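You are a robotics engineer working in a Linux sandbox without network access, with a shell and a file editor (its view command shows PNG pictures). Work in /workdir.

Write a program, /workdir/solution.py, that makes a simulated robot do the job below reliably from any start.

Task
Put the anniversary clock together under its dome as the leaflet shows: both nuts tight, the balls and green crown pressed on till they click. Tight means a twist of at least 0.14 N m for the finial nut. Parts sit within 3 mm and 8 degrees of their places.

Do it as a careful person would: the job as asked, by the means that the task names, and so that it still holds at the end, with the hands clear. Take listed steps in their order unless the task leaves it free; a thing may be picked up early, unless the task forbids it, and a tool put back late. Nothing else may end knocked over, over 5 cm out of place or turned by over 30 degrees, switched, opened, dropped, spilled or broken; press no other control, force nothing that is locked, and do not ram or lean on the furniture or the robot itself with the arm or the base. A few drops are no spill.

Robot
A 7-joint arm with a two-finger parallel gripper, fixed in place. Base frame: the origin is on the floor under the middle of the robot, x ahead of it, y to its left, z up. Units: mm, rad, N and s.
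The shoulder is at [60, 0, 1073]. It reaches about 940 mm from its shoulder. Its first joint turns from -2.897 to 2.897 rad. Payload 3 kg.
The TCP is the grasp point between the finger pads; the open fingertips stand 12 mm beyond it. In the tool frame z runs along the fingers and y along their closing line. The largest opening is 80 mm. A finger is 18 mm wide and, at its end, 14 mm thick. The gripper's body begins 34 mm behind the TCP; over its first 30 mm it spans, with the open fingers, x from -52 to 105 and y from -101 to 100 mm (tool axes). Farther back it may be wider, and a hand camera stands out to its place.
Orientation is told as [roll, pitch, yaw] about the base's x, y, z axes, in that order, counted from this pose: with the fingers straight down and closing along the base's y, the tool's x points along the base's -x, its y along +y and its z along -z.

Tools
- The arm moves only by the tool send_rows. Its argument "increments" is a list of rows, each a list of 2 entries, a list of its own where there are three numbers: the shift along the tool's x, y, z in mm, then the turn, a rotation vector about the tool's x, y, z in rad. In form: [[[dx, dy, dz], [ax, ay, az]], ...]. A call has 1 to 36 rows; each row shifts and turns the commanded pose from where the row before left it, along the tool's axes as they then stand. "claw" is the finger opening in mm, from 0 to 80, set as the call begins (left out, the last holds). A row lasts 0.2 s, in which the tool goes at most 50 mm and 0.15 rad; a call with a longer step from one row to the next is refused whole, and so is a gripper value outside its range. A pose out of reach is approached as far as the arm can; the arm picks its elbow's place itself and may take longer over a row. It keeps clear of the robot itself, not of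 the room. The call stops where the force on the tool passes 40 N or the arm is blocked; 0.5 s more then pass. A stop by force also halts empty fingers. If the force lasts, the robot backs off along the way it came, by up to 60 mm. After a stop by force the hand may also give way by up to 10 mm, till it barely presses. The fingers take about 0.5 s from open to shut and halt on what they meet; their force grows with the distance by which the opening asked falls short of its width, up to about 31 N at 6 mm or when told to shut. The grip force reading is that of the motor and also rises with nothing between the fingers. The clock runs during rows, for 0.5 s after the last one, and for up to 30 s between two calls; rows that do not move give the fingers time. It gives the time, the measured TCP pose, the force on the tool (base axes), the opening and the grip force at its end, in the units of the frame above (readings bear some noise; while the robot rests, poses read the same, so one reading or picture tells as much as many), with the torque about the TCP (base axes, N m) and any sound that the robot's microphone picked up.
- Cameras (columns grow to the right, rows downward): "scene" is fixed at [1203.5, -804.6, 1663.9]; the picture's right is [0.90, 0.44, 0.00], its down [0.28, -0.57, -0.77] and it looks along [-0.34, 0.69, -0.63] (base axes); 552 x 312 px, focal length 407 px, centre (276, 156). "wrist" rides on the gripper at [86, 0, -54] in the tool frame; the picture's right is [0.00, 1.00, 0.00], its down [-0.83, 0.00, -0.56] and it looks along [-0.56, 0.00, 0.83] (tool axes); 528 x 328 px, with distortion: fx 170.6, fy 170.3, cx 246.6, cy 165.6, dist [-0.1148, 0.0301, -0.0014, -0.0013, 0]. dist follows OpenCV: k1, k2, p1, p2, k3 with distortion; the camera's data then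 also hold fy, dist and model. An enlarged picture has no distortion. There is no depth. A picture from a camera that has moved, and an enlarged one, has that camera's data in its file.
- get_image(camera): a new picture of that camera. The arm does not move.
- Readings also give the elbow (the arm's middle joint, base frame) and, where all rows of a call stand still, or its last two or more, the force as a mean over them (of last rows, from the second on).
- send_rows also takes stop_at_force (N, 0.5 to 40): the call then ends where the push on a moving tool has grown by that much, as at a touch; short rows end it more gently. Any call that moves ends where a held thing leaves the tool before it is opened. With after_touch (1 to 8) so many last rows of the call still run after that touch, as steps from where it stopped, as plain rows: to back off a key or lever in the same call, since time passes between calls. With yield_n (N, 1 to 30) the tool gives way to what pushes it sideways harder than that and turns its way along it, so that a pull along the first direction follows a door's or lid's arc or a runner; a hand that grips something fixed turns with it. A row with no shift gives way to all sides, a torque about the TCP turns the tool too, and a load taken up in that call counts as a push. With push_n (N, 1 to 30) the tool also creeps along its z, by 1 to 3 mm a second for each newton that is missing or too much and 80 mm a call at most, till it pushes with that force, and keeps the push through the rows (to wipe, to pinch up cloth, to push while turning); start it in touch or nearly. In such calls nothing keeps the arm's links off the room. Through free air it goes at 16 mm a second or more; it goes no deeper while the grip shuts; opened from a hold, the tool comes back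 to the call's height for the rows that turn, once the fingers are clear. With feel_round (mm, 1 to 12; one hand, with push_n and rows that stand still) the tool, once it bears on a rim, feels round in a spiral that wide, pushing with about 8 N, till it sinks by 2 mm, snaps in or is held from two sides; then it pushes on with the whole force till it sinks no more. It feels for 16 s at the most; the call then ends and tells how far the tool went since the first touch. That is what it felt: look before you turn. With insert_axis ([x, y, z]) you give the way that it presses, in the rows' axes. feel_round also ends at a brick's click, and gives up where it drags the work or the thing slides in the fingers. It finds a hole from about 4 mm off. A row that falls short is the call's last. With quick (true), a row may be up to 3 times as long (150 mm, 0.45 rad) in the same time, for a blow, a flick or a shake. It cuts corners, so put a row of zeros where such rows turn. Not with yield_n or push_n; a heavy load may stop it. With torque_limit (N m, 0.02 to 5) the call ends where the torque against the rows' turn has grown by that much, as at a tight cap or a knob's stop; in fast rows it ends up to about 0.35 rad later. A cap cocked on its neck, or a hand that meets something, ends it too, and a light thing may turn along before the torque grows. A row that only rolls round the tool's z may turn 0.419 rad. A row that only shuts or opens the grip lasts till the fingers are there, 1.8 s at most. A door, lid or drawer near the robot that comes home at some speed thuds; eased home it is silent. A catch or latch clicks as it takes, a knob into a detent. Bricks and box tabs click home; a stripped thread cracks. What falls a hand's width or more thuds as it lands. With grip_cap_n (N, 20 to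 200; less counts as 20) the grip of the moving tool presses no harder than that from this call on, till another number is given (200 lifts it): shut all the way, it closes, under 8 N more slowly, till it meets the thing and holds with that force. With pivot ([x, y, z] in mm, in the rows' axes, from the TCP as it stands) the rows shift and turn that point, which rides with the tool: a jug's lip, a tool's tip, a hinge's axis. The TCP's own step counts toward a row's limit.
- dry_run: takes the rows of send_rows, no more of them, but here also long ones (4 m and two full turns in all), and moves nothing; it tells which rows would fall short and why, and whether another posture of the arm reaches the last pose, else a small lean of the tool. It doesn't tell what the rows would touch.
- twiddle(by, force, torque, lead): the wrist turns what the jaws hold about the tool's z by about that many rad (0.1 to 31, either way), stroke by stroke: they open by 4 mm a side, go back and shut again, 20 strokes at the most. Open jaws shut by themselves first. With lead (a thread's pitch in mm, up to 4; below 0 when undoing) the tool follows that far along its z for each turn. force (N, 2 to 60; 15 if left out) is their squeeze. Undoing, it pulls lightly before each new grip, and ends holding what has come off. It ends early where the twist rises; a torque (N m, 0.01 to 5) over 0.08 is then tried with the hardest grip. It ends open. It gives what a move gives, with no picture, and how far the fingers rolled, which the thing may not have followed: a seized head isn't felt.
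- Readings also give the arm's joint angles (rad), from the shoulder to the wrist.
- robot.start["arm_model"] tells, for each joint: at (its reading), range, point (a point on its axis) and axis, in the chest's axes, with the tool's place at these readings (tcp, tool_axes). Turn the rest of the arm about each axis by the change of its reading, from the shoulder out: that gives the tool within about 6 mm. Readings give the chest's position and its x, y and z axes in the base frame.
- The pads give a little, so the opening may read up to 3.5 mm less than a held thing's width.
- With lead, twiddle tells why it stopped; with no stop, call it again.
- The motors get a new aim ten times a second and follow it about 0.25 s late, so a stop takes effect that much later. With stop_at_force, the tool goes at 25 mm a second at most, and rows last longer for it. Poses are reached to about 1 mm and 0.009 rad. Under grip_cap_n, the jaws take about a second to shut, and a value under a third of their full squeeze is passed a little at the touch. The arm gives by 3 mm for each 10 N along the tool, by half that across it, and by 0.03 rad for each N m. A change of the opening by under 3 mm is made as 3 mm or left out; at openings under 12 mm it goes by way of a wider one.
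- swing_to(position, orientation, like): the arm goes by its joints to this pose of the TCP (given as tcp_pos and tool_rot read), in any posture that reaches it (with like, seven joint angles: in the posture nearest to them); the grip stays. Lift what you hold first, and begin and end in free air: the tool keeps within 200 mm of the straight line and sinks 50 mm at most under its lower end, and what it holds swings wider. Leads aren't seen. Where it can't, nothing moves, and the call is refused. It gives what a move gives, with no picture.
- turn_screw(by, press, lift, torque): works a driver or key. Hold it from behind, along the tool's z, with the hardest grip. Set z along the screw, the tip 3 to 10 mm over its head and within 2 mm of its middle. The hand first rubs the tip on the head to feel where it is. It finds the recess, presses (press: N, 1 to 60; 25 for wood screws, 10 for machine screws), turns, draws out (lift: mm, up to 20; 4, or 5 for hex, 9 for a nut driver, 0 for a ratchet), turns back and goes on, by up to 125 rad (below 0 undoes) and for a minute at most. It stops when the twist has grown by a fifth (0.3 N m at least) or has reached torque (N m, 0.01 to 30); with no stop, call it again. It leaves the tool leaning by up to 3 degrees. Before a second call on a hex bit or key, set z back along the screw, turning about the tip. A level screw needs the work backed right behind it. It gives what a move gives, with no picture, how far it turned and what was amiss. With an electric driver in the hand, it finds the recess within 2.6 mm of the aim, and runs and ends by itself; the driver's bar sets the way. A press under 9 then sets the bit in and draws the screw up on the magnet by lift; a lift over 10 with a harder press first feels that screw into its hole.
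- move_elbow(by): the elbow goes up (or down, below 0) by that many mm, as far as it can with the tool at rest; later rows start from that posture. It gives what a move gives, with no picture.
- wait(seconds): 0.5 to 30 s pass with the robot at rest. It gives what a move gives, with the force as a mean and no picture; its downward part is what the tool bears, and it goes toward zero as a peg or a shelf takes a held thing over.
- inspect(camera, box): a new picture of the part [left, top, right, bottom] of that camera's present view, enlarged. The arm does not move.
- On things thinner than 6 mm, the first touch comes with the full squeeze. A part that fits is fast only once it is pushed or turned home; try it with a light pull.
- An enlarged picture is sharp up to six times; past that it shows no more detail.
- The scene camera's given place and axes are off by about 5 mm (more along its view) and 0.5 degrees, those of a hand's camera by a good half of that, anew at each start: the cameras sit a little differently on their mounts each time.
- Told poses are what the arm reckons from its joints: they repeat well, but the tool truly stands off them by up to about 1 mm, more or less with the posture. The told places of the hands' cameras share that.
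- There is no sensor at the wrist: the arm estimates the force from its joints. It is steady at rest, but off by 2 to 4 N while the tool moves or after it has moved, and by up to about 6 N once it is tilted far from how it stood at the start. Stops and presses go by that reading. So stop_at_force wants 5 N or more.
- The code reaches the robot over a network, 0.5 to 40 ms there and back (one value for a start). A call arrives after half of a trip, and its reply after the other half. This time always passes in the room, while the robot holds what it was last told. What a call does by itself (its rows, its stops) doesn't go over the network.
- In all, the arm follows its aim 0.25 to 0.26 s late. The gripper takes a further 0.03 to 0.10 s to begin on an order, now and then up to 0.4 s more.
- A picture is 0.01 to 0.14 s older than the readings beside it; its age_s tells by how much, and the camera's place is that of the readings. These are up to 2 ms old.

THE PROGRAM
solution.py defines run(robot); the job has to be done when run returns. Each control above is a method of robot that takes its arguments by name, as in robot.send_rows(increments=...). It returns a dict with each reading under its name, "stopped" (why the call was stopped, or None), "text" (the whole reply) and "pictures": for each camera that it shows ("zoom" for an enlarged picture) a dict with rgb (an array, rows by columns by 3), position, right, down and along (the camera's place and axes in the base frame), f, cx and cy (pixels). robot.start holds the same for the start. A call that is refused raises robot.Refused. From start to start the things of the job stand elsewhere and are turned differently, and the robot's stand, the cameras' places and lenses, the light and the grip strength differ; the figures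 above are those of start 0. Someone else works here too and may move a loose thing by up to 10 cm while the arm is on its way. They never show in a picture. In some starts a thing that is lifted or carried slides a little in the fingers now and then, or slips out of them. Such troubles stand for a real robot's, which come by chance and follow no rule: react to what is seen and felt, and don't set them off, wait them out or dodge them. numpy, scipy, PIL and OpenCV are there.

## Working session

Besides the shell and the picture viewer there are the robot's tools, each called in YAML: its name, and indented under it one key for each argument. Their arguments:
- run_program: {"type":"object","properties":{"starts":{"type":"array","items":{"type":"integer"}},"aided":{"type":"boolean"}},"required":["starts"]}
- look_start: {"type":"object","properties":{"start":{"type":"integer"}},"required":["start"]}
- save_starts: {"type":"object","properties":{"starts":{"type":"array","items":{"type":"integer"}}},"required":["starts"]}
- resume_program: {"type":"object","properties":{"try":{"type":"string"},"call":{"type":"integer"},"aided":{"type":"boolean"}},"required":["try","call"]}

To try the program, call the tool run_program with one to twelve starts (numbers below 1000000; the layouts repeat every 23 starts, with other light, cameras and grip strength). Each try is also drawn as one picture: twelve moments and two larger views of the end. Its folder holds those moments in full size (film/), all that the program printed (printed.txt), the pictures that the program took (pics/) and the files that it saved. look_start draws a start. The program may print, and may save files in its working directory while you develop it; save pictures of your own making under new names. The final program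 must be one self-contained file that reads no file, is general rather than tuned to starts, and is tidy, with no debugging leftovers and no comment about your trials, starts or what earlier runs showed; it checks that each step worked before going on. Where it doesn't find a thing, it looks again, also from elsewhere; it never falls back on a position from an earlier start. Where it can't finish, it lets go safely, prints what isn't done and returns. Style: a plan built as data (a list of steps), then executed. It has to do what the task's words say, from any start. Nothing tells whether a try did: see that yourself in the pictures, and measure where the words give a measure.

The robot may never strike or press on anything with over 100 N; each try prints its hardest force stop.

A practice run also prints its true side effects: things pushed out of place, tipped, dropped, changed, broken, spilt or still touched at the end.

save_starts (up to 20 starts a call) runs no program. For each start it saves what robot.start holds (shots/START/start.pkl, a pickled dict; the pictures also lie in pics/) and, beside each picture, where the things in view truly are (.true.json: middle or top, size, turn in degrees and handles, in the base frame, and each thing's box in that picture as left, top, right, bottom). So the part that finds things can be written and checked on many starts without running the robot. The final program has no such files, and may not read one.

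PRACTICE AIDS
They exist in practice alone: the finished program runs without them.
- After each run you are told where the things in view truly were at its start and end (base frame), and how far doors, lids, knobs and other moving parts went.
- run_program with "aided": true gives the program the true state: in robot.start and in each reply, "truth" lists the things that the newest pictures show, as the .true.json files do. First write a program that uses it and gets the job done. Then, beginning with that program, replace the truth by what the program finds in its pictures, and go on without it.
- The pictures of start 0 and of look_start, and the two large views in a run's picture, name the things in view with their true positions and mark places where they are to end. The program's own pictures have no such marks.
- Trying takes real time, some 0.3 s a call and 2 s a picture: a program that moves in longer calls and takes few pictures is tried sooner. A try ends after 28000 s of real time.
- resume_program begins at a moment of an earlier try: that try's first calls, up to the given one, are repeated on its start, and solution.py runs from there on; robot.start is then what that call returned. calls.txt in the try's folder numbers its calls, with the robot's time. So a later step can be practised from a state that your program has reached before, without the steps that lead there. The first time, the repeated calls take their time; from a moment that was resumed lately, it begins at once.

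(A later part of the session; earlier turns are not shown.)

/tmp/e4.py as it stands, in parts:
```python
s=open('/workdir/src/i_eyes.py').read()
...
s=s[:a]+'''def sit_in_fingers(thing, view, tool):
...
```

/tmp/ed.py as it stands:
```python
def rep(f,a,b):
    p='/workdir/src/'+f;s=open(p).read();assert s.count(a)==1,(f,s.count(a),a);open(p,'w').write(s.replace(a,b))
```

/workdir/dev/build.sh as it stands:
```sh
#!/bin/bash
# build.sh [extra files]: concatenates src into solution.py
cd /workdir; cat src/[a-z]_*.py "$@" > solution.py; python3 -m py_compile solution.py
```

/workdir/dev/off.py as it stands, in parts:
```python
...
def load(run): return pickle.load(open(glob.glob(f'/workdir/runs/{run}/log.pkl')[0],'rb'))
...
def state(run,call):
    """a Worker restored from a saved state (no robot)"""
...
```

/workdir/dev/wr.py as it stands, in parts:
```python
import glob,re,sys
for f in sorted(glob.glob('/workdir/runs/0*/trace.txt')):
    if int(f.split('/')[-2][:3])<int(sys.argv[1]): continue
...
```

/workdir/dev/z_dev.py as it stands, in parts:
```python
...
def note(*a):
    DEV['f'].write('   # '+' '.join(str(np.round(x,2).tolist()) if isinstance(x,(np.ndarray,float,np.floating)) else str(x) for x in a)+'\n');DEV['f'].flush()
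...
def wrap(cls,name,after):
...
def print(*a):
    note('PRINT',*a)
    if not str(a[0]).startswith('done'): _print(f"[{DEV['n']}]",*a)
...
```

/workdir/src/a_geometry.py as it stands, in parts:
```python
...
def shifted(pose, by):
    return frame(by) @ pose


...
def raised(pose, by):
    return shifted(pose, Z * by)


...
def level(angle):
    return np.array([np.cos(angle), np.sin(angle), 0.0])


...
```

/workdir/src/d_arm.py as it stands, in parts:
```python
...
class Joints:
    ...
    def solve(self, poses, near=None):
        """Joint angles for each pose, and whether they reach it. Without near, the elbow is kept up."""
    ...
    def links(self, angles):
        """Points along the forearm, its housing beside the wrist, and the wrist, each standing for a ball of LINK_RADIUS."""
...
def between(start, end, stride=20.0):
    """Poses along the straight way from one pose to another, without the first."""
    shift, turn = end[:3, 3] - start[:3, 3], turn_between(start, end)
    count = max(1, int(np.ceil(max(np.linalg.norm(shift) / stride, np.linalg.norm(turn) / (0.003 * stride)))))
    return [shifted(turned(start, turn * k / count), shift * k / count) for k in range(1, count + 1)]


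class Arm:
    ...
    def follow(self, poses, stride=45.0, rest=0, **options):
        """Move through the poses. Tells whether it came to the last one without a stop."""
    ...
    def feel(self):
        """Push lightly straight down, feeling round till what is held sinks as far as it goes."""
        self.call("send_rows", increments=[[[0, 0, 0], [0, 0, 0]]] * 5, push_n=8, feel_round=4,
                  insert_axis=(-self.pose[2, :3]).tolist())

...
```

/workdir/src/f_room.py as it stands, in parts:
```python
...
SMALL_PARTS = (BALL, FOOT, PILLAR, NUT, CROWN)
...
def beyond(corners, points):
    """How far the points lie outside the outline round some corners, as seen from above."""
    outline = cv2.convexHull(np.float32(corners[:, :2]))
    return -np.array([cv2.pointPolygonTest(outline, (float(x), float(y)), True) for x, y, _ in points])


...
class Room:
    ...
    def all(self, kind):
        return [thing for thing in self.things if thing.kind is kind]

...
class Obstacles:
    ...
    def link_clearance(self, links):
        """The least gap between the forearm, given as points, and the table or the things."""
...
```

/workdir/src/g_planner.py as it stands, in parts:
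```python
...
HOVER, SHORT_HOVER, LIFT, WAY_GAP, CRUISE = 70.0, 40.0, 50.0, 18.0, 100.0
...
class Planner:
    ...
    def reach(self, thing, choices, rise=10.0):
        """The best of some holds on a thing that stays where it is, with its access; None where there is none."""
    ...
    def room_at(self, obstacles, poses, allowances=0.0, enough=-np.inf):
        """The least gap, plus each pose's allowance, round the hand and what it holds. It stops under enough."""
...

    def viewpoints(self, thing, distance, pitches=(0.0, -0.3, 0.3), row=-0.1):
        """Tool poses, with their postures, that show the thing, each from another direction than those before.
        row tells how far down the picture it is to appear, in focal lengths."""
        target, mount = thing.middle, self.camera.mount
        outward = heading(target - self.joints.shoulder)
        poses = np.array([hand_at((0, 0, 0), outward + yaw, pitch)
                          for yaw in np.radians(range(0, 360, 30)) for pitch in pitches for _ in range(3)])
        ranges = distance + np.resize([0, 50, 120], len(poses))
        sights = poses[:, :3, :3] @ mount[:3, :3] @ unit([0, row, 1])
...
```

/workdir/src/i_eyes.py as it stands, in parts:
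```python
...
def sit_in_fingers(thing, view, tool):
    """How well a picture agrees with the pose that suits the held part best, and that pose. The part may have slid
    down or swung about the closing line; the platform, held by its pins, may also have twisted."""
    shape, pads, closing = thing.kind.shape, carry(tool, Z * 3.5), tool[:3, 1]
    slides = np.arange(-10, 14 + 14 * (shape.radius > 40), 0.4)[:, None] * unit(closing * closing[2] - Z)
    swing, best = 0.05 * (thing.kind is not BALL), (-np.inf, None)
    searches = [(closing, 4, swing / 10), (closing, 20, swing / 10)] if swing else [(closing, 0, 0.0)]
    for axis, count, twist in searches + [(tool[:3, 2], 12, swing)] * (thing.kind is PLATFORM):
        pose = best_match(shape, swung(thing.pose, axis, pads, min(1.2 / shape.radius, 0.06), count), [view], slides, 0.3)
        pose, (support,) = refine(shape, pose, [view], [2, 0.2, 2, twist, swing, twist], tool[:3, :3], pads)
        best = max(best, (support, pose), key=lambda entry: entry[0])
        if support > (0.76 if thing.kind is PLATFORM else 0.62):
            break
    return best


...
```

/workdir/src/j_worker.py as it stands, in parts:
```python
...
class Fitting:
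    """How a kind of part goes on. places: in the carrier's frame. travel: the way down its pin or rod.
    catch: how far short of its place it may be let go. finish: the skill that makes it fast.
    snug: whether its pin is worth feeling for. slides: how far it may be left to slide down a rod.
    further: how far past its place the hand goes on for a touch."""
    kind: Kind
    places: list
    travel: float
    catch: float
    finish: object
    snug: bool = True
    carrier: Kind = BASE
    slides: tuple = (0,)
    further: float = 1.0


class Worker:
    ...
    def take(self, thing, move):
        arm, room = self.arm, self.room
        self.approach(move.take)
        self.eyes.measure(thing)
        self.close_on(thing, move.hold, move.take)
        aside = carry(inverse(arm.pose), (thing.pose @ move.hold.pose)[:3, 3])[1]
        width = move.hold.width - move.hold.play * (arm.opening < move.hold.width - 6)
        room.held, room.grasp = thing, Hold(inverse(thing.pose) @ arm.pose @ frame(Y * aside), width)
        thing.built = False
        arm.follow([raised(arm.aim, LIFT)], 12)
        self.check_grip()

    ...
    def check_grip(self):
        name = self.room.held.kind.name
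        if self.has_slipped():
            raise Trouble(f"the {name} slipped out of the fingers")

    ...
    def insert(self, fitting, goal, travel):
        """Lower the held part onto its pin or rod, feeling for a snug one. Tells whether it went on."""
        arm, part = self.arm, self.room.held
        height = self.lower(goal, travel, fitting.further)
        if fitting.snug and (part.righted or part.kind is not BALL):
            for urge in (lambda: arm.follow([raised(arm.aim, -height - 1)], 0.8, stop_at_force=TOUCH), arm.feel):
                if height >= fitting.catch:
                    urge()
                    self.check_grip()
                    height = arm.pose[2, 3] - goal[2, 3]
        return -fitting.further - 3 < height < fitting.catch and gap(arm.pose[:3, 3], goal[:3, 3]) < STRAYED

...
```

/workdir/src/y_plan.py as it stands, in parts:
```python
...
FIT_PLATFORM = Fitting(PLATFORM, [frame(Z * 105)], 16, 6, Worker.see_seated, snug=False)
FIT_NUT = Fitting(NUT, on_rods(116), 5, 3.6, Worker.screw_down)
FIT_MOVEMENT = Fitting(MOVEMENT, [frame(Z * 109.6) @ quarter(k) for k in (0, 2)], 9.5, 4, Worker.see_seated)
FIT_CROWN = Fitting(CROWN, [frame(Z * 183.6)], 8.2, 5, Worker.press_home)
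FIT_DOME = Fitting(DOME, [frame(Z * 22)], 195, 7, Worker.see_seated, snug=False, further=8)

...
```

```bash
cd /workdir && python3 - <<'E'
exec(open('/tmp/ed.py').read())
rep('i_eyes.py',"np.arange(-10, 14 + 14 * (shape.radius > 40), 0.4)","np.arange(-10, np.clip(0.6 * shape.radius, 14, 30), 0.4)")
import glob,re,collections,numpy as np
D=collections.defaultdict(list)
for f in sorted(glob.glob('runs/0*/trace.txt')):
    if int(f.split('/')[-2][:3])<44: continue
    T=open(f).read().split('\n')
    for i,l in enumerate(T):
        m=re.match(r'   # insert -> (\w+) (\w+) (\[.*\])',l)
        if m and m[1]=='True':
            nxt=[x for x in T[i+1:i+200] if '# height' in x][:1]
            ok=bool(nxt) and 'TROUBLE' not in nxt[0]
            d=eval(m[3]);felt='feel_round' in T[i-1]
            D[m[2]].append((round(d[2],1),round(float(np.hypot(*d[:2])),1),felt,ok,f.split('/')[-2]))
for k,v in D.items():
    z=np.array([x[0] for x in v if x[3]]);print(k,len(v),np.percentile(z,[0,2,10,50,90,100]))
    print('   bad',[x for x in v if not x[3]][:8]);print('   felt',[x[:2] for x in v if x[2] and x[3]]); print('   low',sorted(x for x in v if x[3])[:5])
E
```

```text
pendulum 42 [-0.1  -0.1   0.1   1.1   1.98  4.5 ]
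   bad []
   felt []
   low [(-0.1, 0.3, False, True, '044_start45'), (-0.1, 0.3, False, True, '049_start91'), (-0.1, 0.5, False, True, '044_start44'), (0.0, 0.4, False, True, '046_start79'), (0.1, 0.1, False, True, '056_start139')]
ball 165 [-0.9   -0.344  0.24   1.4    2.     3.2  ]
   bad []
   felt [(0.1, 2.8), (-0.7, 1.2)]
   low [(-0.9, 0.5, False, True, '044_start44'), (-0.7, 1.2, True, True, '047_start75'), (-0.4, 0.4, False, True, '055_start131'), (-0.4, 0.4, False, True, '056_start141'), (-0.2, 0.3, False, True, '050_start96')]
foot 81 [-2.5  -1.58 -0.4   1.2   1.9   2.7 ]
   bad []
   felt []
   low [(-2.5, 0.8, False, True, '050_start102'), (-2.3, 0.6, False, True, '046_start79'), (-1.1, 0.3, False, True, '049_start82'), (-0.9, 0.9, False, True, '044_start33'), (-0.8, 0.1, False, True, '056_start141')]
pillar 80 [-0.8   -0.642 -0.3    0.8    1.5    2.6  ]
   bad []
   felt []
   low [(-0.8, 0.7, False, True, '044_start25'), (-0.7, 0.3, False, True, '056_start140'), (-0.6, 0.6, False, True, '050_start102'), (-0.3, 0.4, False, True, '055_start126'), (-0.3, 0.5, False, True, '050_start92')]
platform 40 [-0.6   -0.522 -0.4    0.5    1.01   1.4  ]
   bad []
   felt []
   low [(-0.6, 0.6, False, True, '044_start33'), (-0.5, 0.6, False, True, '055_start127'), (-0.4, 0.2, False, True, '050_start92'), (-0.4, 0.3, False, True, '050_start113'), (-0.4, 0.4, False, True, '050_start93')]
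nut 78 [-0.6  -0.5   0.05  1.05  1.85  3.1 ]
   bad [(-2.3, 5.2, True, False, '056_start139'), (-1.0, 0.3, False, False, '056_start139')]
   felt [(0.6, 0.9), (1.1, 1.0), (1.4, 5.0), (2.6, 2.9), (0.9, 1.1)]
   low [(-0.6, 0.6, False, True, '050_start99'), (-0.5, 0.4, False, True, '055_start135'), (-0.5, 0.8, False, True, '046_start45'), (-0.3, 0.6, False, True, '046_start73'), (-0.2, 0.4, False, True, '047_start70')]
movement 38 [-0.4   -0.326  0.17   0.85   1.3    1.5  ]
   bad []
   felt [(0.9, 0.5)]
   low [(-0.4, 0.0, False, True, '050_start96'), (-0.3, 0.1, False, True, '050_start92'), (0.1, 0.1, False, True, '055_start126'), (0.1, 0.7, False, True, '046_start79'), (0.2, 0.7, False, True, '049_start84')]
crown 36 [0.1  0.31 0.6  2.15 3.15 3.7 ]
   bad []
   felt [(0.9, 1.9), (0.8, 0.4), (2.4, 0.7), (2.1, 0.9), (3.3, 1.3), (3.0, 0.7), (0.6, 0.8)]
   low [(0.1, 1.0, False, True, '047_start70'), (0.4, 0.3, False, True, '049_start83'), (0.6, 0.4, False, True, '044_start44'), (0.6, 0.8, True, True, '056_start136'), (0.6, 0.9, False, True, '046_start45')]
dome 36 [-5.   -4.44 -1.45 -0.05  0.8   3.4 ]
   bad []
   felt []
   low [(-5.0, 0.6, False, True, '047_start74'), (-4.2, 0.1, False, True, '055_start134'), (-3.0, 1.9, False, True, '044_start33'), (-2.4, 0.7, False, True, '056_start139'), (-0.5, 0.3, False, True, '046_start71')]
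```

```bash
cd /workdir && cat > /tmp/e5.py <<'E'
exec(open('/tmp/ed.py').read())
rep('j_worker.py','''    further: how far past its place the hand goes on for a touch."""''','''    further: how far past its place the hand goes on for a touch. leeway: how far past it still counts as on."""''')
rep('j_worker.py','''    further: float = 1.0
''','''    further: float = 1.0
    leeway: float = 4.0
''')
rep('j_worker.py',"return -fitting.further - 3 < height","return -fitting.leeway < height")
rep('y_plan.py',"5, 3.6, Worker.screw_down)","5, 3.6, Worker.screw_down, further=3.5, leeway=2)")
rep('y_plan.py',"snug=False, further=8)","snug=False, further=8, leeway=11)")
rep('j_worker.py',"        arm.follow([raised(arm.aim, LIFT)], 12)\n        self.check_grip()","        arm.follow(self.planner.way_up(), 20)\n        self.check_grip()")
rep('g_planner.py','''    def viewpoints(self, thing''','''    def way_up(self):
        """The poses that lift a part just taken. A small one, which could roll off if it fell,
        is brought away from the table's edge as it rises, where there is room."""
        start, part, obstacles = self.arm.aim, self.room.held, self.obstacles()
        shifts = np.array([reach * level(way) for reach in (0, 40, 70) for way in np.radians(range(0, 360, 30))])
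        risks = np.maximum(beyond(self.room.bare_points, part.middle + shifts), -90) + 0.2 * np.linalg.norm(shifts, axis=1)
        for shift in shifts[[index for index in np.argsort(risks) if risks[index] < risks[0] and part.kind in SMALL_PARTS]]:
            slant = between(raised(start, 15), shifted(start, shift + Z * LIFT), 8)
            angles, reached = self.joints.solve(slant[-1], self.arm.angles)
            if reached.all() and self.room_at(obstacles, slant) > 8 and obstacles.link_clearance(self.joints.links(angles)) > 0:
                return between(start, raised(start, 15), 12) + slant[-1:]
        return between(start, raised(start, LIFT), 12)

    def viewpoints(self, thing''')
E
python3 /tmp/e5.py; cat >> dev/z_dev.py <<'E'
wrap(Planner,'way_up',lambda s,r,t:note('way_up',s.room.held.kind.name,f'{t:.1f}s','edge',float(beyond(s.room.bare_points,[s.room.held.middle])[0]),'shift',r[-1][:3,3]-s.arm.aim[:3,3]))
E
cat > /tmp/w1.py <<'E'
exec(open('/workdir/dev/off.py').read())
import time
for run in ('056_start138','056_start136','056_start137','056_start139','056_start140','056_start141'):
    SS=pickle.load(open(f'/workdir/runs/{run}/states.pkl','rb'));c=[k for k,S in SS.items() if 'ball 1' in S['tag']][0]
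    w=state(run,c);out=[]
    for part in [t for t in w.room.things if t.kind in SMALL_PARTS]:
        f=w.planner.reach(part,part.kind.holds,LIFT)
        if f is None: out.append(part.kind.name+':-');continue
        h,a=f;w.arm.aim=w.arm.pose=a.pose;w.arm.angles=a.angles;w.arm.opening=h.width;w.room.held=part;w.room.grasp=h
        t0=time.time();r=w.planner.way_up();sh=r[-1][:3,3]-a.pose[:3,3]
        e=beyond(w.room.bare_points,[part.middle,part.middle+sh]);out.append(f'{part.kind.name} {e[0]:.0f}>{e[1]:.0f} ({time.time()-t0:.1f}s)');w.room.held=None
    print(run,', '.join(out))
E
OMP_NUM_THREADS=1 python3 /tmp/w1.py
```

```text
056_start138 pillar -163>-163 (0.0s), pillar -80>-108 (0.1s), foot 20>-29 (0.1s), foot:-, ball -236>-236 (0.0s), ball -1>-29 (0.1s), crown -96>-96 (0.0s), ball -147>-147 (0.0s), ball 17>-51 (0.0s), nut -41>-109 (0.0s), nut -59>-88 (0.0s)
056_start136 pillar -260>-260 (0.0s), pillar -253>-253 (0.0s), foot -164>-164 (0.0s), foot -187>-187 (0.0s), crown -144>-144 (0.0s), ball -224>-224 (0.0s), ball -215>-215 (0.0s), nut -223>-223 (0.0s), ball -219>-219 (0.0s), ball -180>-180 (0.0s), nut:-
056_start137 pillar -247>-247 (0.0s), pillar -132>-132 (0.0s), foot -218>-218 (0.0s), ball -259>-259 (0.0s), ball 49>-18 (0.0s), ball -243>-243 (0.0s), foot:-, crown -101>-101 (0.0s), nut -120>-120 (0.0s), nut -48>-77 (0.1s), ball:-
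056_start139 pillar -285>-285 (0.0s), pillar 39>-31 (0.0s), foot -246>-246 (0.0s), foot -201>-201 (0.0s), ball 23>-38 (0.1s), ball -289>-289 (0.0s), crown:-, ball -183>-183 (0.0s), nut:-, nut -262>-262 (0.0s), ball:-
056_start140 pillar -191>-191 (0.0s), pillar 21>3 (0.0s), foot -127>-127 (0.0s), foot -262>-262 (0.0s), ball -226>-226 (0.0s), ball -189>-189 (0.0s), ball 43>-24 (0.0s), ball -258>-258 (0.0s), crown -215>-215 (0.0s), nut -119>-119 (0.0s), nut -47>-86 (0.0s)
056_start141 pillar -58>-97 (0.0s), pillar 27>-41 (0.0s), foot -274>-274 (0.0s), foot -262>-262 (0.0s), crown -59>-59 (0.1s), ball -111>-111 (0.0s), nut -275>-275 (0.0s), ball 51>-17 (0.0s), ball 4>-64 (0.0s), nut -43>-93 (0.0s), ball:-
```

```bash
cd /workdir && python3 - <<'E'
exec(open('/tmp/ed.py').read())
rep('g_planner.py',"part.middle + shifts), -90)","part.middle + shifts), -60)")
E
dev/build.sh dev/z_dev.py
```

```text
(no output)
```

run_program:
  starts: [142,143,144,145,146,147]
  aided: true

```text
start 142: the program ran to its end; ended at 1412 s after 881 calls; force stops 0; side effects: none; picture: runs/057_start142/film.png
truly, at the start (base frame, mm): clock base middle [550.0, 413.0, 801.0], turned -48.0 degrees; pendulum middle [473.0, 721.0, 769.0], turned -125.0 degrees; pillar foot middle [434.0, 564.0, 746.0], turned -129.0 degrees; clock pillar middle [184.0, 596.0, 771.0], turned 174.0 degrees; pillar foot middle [447.0, 507.0, 746.0], turned -17.0 degrees; clock pillar middle [146.0, 553.0, 771.0], turned 115.0 degrees; clock platform middle [667.0, 173.0, 765.0], turned -119.0 degrees; clock movement middle [406.0, 352.0, 781.0], turned 48.0 degrees; glass dome middle [909.0, 278.0, 860.0], turned 72.0 degrees; pendulum ball middle [367.0, 378.0, 749.0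], turned -41.0 degrees; pendulum ball middle [301.0, 421.0, 749.0], turned 26.0 degrees; pendulum ball middle [592.0, 603.0, 749.0], turned -70.0 degrees; pendulum ball middle [281.0, 472.0, 749.0], turned -83.0 degrees; finial nut middle [457.0, 317.0, 749.0], turned 41.0 degrees; finial nut middle [506.0, 284.0, 749.0], turned -104.0 degrees; clock crown middle [637.0, 556.0, 748.0], turned 38.0 degrees
truly, at the end (base frame, mm): clock base middle [548.0, 410.0, 801.0], turned -46.0 degrees; pendulum middle [548.0, 410.0, 804.0], turned 43.0 degrees; clock pillar middle [515.0, 445.0, 814.0], turned 142.0 degrees; clock pillar middle [581.0, 376.0, 814.0], turned 61.0 degrees; clock platform middle [548.0, 409.0, 852.0], turned -46.0 degrees; clock movement middle [548.0, 409.0, 891.0], turned -46.0 degrees; glass dome middle [548.0, 410.0, 882.0], turned -166.0 degrees; pendulum ball middle [529.0, 393.0, 789.0], turned 96.0 degrees; finial nut middle [515.0, 445.0, 865.0], turned 146.0 degrees; finial nut middle [581.0, 375.0, 865.0], turned -61.0 degrees; clock crown middle [548.0, 409.0, 940.0], turned -95.0 degrees; platform rest middle [629.0, 174.0, 749.0], turned -16.0 degrees
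[682] the nut withstood 0.26 N m
[771] the nut withstood 0.45 N m
calls 881 pics 298 real 2055s cpu 135s mem 454

start 143: the program ran to its end; ended at 1333 s after 757 calls; force stops 0; side effects: none; picture: runs/057_start143/film.png
truly, at the start (base frame, mm): clock base middle [580.0, 198.0, 801.0], turned 85.0 degrees; pendulum middle [518.0, 408.0, 769.0], turned -107.0 degrees; pillar foot middle [603.0, 315.0, 746.0], turned 174.0 degrees; clock pillar middle [278.0, 394.0, 771.0], turned -13.0 degrees; pillar foot middle [451.0, 299.0, 746.0], turned 17.0 degrees; clock pillar middle [621.0, 460.0, 771.0], turned 78.0 degrees; clock platform middle [520.0, -83.0, 747.0], turned -53.0 degrees; clock movement middle [360.0, -266.0, 781.0], turned 60.0 degrees; glass dome middle [569.0, -257.0, 860.0], turned 63.0 degrees; pendulum ball middle [415.0, 567.0, 749.0], turned -149.0 degrees; pendulum ball middle [320.0, 533.0, 749.0], turned -101.0 degrees; pendulum ball middle [404.0, 266.0, 749.0], turned -138.0 degrees; pendulum ball middle [376.0, 113.0, 749.0], turned 10.0 degrees; finial nut middle [325.0, -194.0, 749.0], turned 88.0 degrees; finial nut middle [493.0, 18.0, 749.0], turned 169.0 degrees; clock crown middle [667.0, 476.0, 748.0], turned 82.0 degrees
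truly, at the end (base frame, mm): clock base middle [581.0, 198.0, 801.0], turned 84.0 degrees; pendulum middle [581.0, 198.0, 804.0], turned -8.0 degrees; clock pillar middle [575.0, 150.0, 814.0], turned -65.0 degrees; clock pillar middle [586.0, 245.0, 814.0], turned 59.0 degrees; clock platform middle [581.0, 198.0, 852.0], turned 84.0 degrees; clock movement middle [582.0, 198.0, 891.0], turned 84.0 degrees; glass dome middle [582.0, 198.0, 882.0], turned 117.0 degrees; finial nut middle [586.0, 245.0, 865.0], turned 76.0 degrees; finial nut middle [575.0, 150.0, 865.0], turned -103.0 degrees; clock crown middle [581.0, 198.0, 940.0], turned -56.0 degrees; platform rest middle [370.0, 10.0, 749.0], turned -90.0 degrees
[533] the nut withstood 0.44 N m
[618] the nut withstood 0.30 N m
calls 757 pics 228 real 2058s cpu 127s mem 514

start 144: the program ran to its end; ended at 1670 s after 1023 calls; force stops 0; side effects: none; picture: runs/057_start144/film.png
truly, at the start (base frame, mm): clock base middle [417.0, 531.0, 801.0], turned -70.0 degrees; pendulum middle [197.0, 395.0, 769.0], turned -35.0 degrees; pillar foot middle [151.0, 736.0, 746.0], turned -72.0 degrees; clock pillar middle [347.0, 349.0, 771.0], turned -94.0 degrees; pillar foot middle [234.0, 624.0, 746.0], turned -111.0 degrees; clock pillar middle [122.0, 423.0, 771.0], turned 143.0 degrees; clock platform middle [531.0, 87.0, 747.0], turned 25.0 degrees; clock movement middle [608.0, 479.0, 781.0], turned -32.0 degrees; glass dome middle [656.0, 260.0, 860.0], turned 4.0 degrees; pendulum ball middle [246.0, 785.0, 749.0], turned 83.0 degrees; pendulum ball middle [305.0, 670.0, 749.0], turned 132.0 degrees; pendulum ball middle [257.0, 337.0, 749.0], turned -155.0 degrees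; pendulum ball middle [99.0, 656.0, 760.0], turned -134.0 degrees; finial nut middle [275.0, 467.0, 749.0], turned 115.0 degrees; finial nut middle [554.0, 402.0, 749.0], turned -177.0 degrees; clock crown middle [158.0, 456.0, 748.0], turned 51.0 degrees
truly, at the end (base frame, mm): clock base middle [416.0, 532.0, 801.0], turned -70.0 degrees; pendulum middle [416.0, 532.0, 804.0], turned 22.0 degrees; clock pillar middle [432.0, 487.0, 814.0], turned -90.0 degrees; clock pillar middle [400.0, 577.0, 814.0], turned 133.0 degrees; clock platform middle [416.0, 532.0, 852.0], turned 110.0 degrees; clock movement middle [416.0, 532.0, 891.0], turned -70.0 degrees; glass dome middle [416.0, 533.0, 882.0], turned 39.0 degrees; finial nut middle [432.0, 486.0, 865.0], turned -104.0 degrees; finial nut middle [400.0, 577.0, 865.0], turned 158.0 degrees; clock crown middle [416.0, 532.0, 940.0], turned -158.0 degrees; platform rest middle [396.0, 269.0, 749.0], turned -45.0 degrees
[355] trouble (press ball 4 onto the pendulum): the ball did not go on
[605] trouble (lay the platform on the pillars): the arm was stopped on its way (the held thing left the tool; the commanded pose is now the measured one)
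[648] trouble (lay the platform on the pillars): the arm was stopped on its way (the held thing left the tool; the commanded pose is now the measured one)
[788] the nut withstood 0.37 N m
[901] the nut withstood 0.43 N m
calls 1023 pics 343 real 2296s cpu 150s mem 661

start 145: the program ran to its end; ended at 1585 s after 1882 calls; force stops 0; side effects: none; picture: runs/057_start145/film.png
truly, at the start (base frame, mm): clock base middle [491.0, 624.0, 801.0], turned -138.0 degrees; pendulum middle [377.0, 516.0, 769.0], turned -127.0 degrees; pillar foot middle [315.0, 799.0, 746.0], turned 104.0 degrees; clock pillar middle [324.0, 628.0, 771.0], turned 18.0 degrees; pillar foot middle [367.0, 689.0, 746.0], turned 120.0 degrees; clock pillar middle [338.0, 354.0, 771.0], turned 65.0 degrees; clock platform middle [609.0, 190.0, 747.0], turned -120.0 degrees; clock movement middle [651.0, 537.0, 781.0], turned -83.0 degrees; glass dome middle [724.0, 426.0, 860.0], turned -130.0 degrees; pendulum ball middle [241.0, 736.0, 749.0], turned 143.0 degrees; pendulum ball middle [146.0, 553.0, 749.0], turned 147.0 degrees; pendulum ball middle [207.0, 763.0, 749.0], turned -119.0 degrees; pendulum ball middle [8.0, 756.0, 749.0], turned 41.0 degrees; finial nut middle [542.0, 484.0, 749.0], turned -36.0 degrees; finial nut middle [326.0, 439.0, 749.0], turned -151.0 degrees; clock crown middle [245.0, 534.0, 748.0], turned -80.0 degrees
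truly, at the end (base frame, mm): clock base middle [491.0, 624.0, 801.0], turned -138.0 degrees; pendulum middle [490.0, 624.0, 804.0], turned -44.0 degrees; pillar foot middle [315.0, 799.0, 746.0], turned 104.0 degrees; clock pillar middle [324.0, 628.0, 771.0], turned 18.0 degrees; pillar foot middle [367.0, 689.0, 746.0], turned 120.0 degrees; clock pillar middle [338.0, 354.0, 771.0], turned 65.0 degrees; clock platform middle [609.0, 190.0, 747.0], turned -120.0 degrees; clock movement middle [786.0, 175.0, 781.0], turned -120.0 degrees; glass dome middle [724.0, 426.0, 860.0], turned -130.0 degrees; pendulum ball middle [513.0, 626.0, 780.0], turned -69.0 degrees; pendulum ball middle [509.0, 642.0, 789.0], turned 115.0 degrees; pendulum ball middle [472.0, 642.0, 788.0], turned 167.0 degrees; pendulum ball middle [473.0, 605.0, 789.0], turned 107.0 degrees; finial nut middle [542.0, 484.0, 749.0], turned -36.0 degrees; finial nut middle [326.0, 439.0, 749.0], turned -151.0 degrees; clock crown middle [245.0, 534.0, 748.0], turned -80.0 degrees
[386] trouble (press ball 3 onto the pendulum): the arm was stopped on its way (the held thing left the tool; the commanded pose is now the measured one)
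[569] trouble (press ball 3 onto the pendulum): the ball did not go on
[638] trouble (press ball 3 onto the pendulum): the ball is not on the clock
[779] trouble (press ball 4 onto the pendulum): the ball is not where it was
[878] trouble (press ball 4 onto the pendulum): the ball can't be found
[977] trouble (press ball 4 onto the pendulum): the ball can't be found
[1076] trouble (press ball 4 onto the pendulum): the ball can't be found
[1175] trouble (press ball 4 onto the pendulum): the ball can't be found
[1274] trouble (press ball 4 onto the pendulum): the ball can't be found
[1373] trouble (press ball 4 onto the pendulum): the ball can't be found
[1472] trouble (press ball 4 onto the pendulum): the ball can't be found
[1571] trouble (press ball 4 onto the pendulum): the ball can't be found
[1670] trouble (press ball 4 onto the pendulum): the ball can't be found
[1769] trouble (press ball 4 onto the pendulum): the ball can't be found
[1868] trouble (press ball 4 onto the pendulum): the ball can't be found
[1871] not done: press ball 4 onto the pendulum; square the pendulum; put foot 1 on its rod; put foot 2 on its rod; put pillar 1 on its rod; put pillar 2 on its rod; lay the platform on the pillars; screw nut 1 tight; screw nut 2 tight; stand the movement on the platform; press the crown onto the movement; set the dome over the clock; look the clock over; stand clear
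calls 1871 pics 1132 real 1765s cpu 146s mem 554

start 146: the program ran to its end; ended at 1284 s after 721 calls; force stops 0; side effects: none; picture: runs/057_start146/film.png
truly, at the start (base frame, mm): clock base middle [212.0, 432.0, 801.0], turned 91.0 degrees; pendulum middle [170.0, 688.0, 769.0], turned -119.0 degrees; pillar foot middle [308.0, 541.0, 746.0], turned -137.0 degrees; clock pillar middle [381.0, 578.0, 771.0], turned -86.0 degrees; pillar foot middle [302.0, 609.0, 746.0], turned -142.0 degrees; clock pillar middle [20.0, 474.0, 771.0], turned -42.0 degrees; clock platform middle [491.0, 108.0, 747.0], turned 142.0 degrees; clock movement middle [490.0, 402.0, 781.0], turned -168.0 degrees; glass dome middle [647.0, 286.0, 860.0], turned 115.0 degrees; pendulum ball middle [252.0, 648.0, 749.0], turned 86.0 degrees; pendulum ball middle [-122.0, 677.0, 749.0], turned -106.0 degrees; pendulum ball middle [107.0, 744.0, 749.0], turned -179.0 degrees; pendulum ball middle [51.0, 763.0, 749.0], turned 93.0 degrees; finial nut middle [382.0, 395.0, 749.0], turned -131.0 degrees; finial nut middle [407.0, 111.0, 749.0], turned 105.0 degrees; clock crown middle [150.0, 792.0, 748.0], turned -39.0 degrees
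truly, at the end (base frame, mm): clock base middle [212.0, 431.0, 801.0], turned 90.0 degrees; pendulum middle [213.0, 431.0, 804.0], turned -1.0 degrees; pillar foot middle [212.0, 479.0, 777.0], turned -137.0 degrees; clock pillar middle [212.0, 383.0, 814.0], turned -87.0 degrees; clock pillar middle [213.0, 479.0, 814.0], turned -68.0 degrees; clock platform middle [213.0, 431.0, 852.0], turned -90.0 degrees; clock movement middle [212.0, 430.0, 891.0], turned -89.0 degrees; glass dome middle [213.0, 430.0, 882.0], turned 160.0 degrees; pendulum ball middle [213.0, 457.0, 789.0], turned 161.0 degrees; pendulum ball middle [212.0, 405.0, 789.0], turned -32.0 degrees; pendulum ball middle [187.0, 431.0, 789.0], turned 92.0 degrees; finial nut middle [212.0, 383.0, 865.0], turned -48.0 degrees; finial nut middle [212.0, 479.0, 865.0], turned 102.0 degrees; clock crown middle [213.0, 430.0, 940.0], turned 0.0 degrees; platform rest middle [325.0, 269.0, 749.0], turned -45.0 degrees
[532] the nut withstood 0.22 N m
[612] the nut withstood 0.42 N m
calls 721 pics 218 real 1942s cpu 126s mem 569

start 147: the program ran to its end; ended at 1434 s after 872 calls; force stops 0; side effects: none; picture: runs/057_start147/film.png
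truly, at the start (base frame, mm): clock base middle [479.0, 362.0, 801.0], turned -52.0 degrees; pendulum middle [529.0, 575.0, 769.0], turned 142.0 degrees; pillar foot middle [339.0, 450.0, 757.0], turned -170.0 degrees; clock pillar middle [222.0, 528.0, 771.0], turned -104.0 degrees; pillar foot middle [599.0, 445.0, 746.0], turned -115.0 degrees; clock pillar middle [371.0, 429.0, 771.0], turned -146.0 degrees; clock platform middle [723.0, 402.0, 747.0], turned -50.0 degrees; clock movement middle [638.0, 314.0, 781.0], turned -101.0 degrees; glass dome middle [902.0, 321.0, 860.0], turned -34.0 degrees; pendulum ball middle [406.0, 622.0, 749.0], turned 166.0 degrees; pendulum ball middle [295.0, 398.0, 749.0], turned 56.0 degrees; pendulum ball middle [587.0, 608.0, 749.0], turned 18.0 degrees; pendulum ball middle [316.0, 651.0, 749.0], turned -12.0 degrees; finial nut middle [686.0, 109.0, 749.0], turned -85.0 degrees; finial nut middle [546.0, 164.0, 749.0], turned -79.0 degrees; clock crown middle [635.0, 508.0, 748.0], turned -144.0 degrees
truly, at the end (base frame, mm): clock base middle [479.0, 363.0, 801.0], turned -54.0 degrees; pendulum middle [479.0, 363.0, 804.0], turned -145.0 degrees; pillar foot middle [507.0, 324.0, 777.0], turned 166.0 degrees; clock pillar middle [507.0, 324.0, 814.0], turned -144.0 degrees; clock pillar middle [450.0, 402.0, 814.0], turned -155.0 degrees; clock platform middle [478.0, 363.0, 852.0], turned -55.0 degrees; clock movement middle [478.0, 363.0, 891.0], turned -54.0 degrees; glass dome middle [479.0, 363.0, 882.0], turned 62.0 degrees; pendulum ball middle [494.0, 342.0, 789.0], turned -129.0 degrees; pendulum ball middle [464.0, 384.0, 789.0], turned 132.0 degrees; pendulum ball middle [458.0, 348.0, 789.0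], turned 9.0 degrees; finial nut middle [450.0, 402.0, 865.0], turned 92.0 degrees; finial nut middle [507.0, 324.0, 865.0], turned -44.0 degrees; clock crown middle [478.0, 363.0, 940.0], turned -156.0 degrees; platform rest middle [608.0, 198.0, 749.0], turned -45.0 degrees
[97] trouble (press ball 1 onto the pendulum): the ball is not where it was
[637] the nut withstood 0.45 N m
[719] the nut withstood 0.38 N m
[805] trouble (set the dome over the clock): there is no clear way for the arm
calls 872 pics 307 real 2061s cpu 141s mem 441
```

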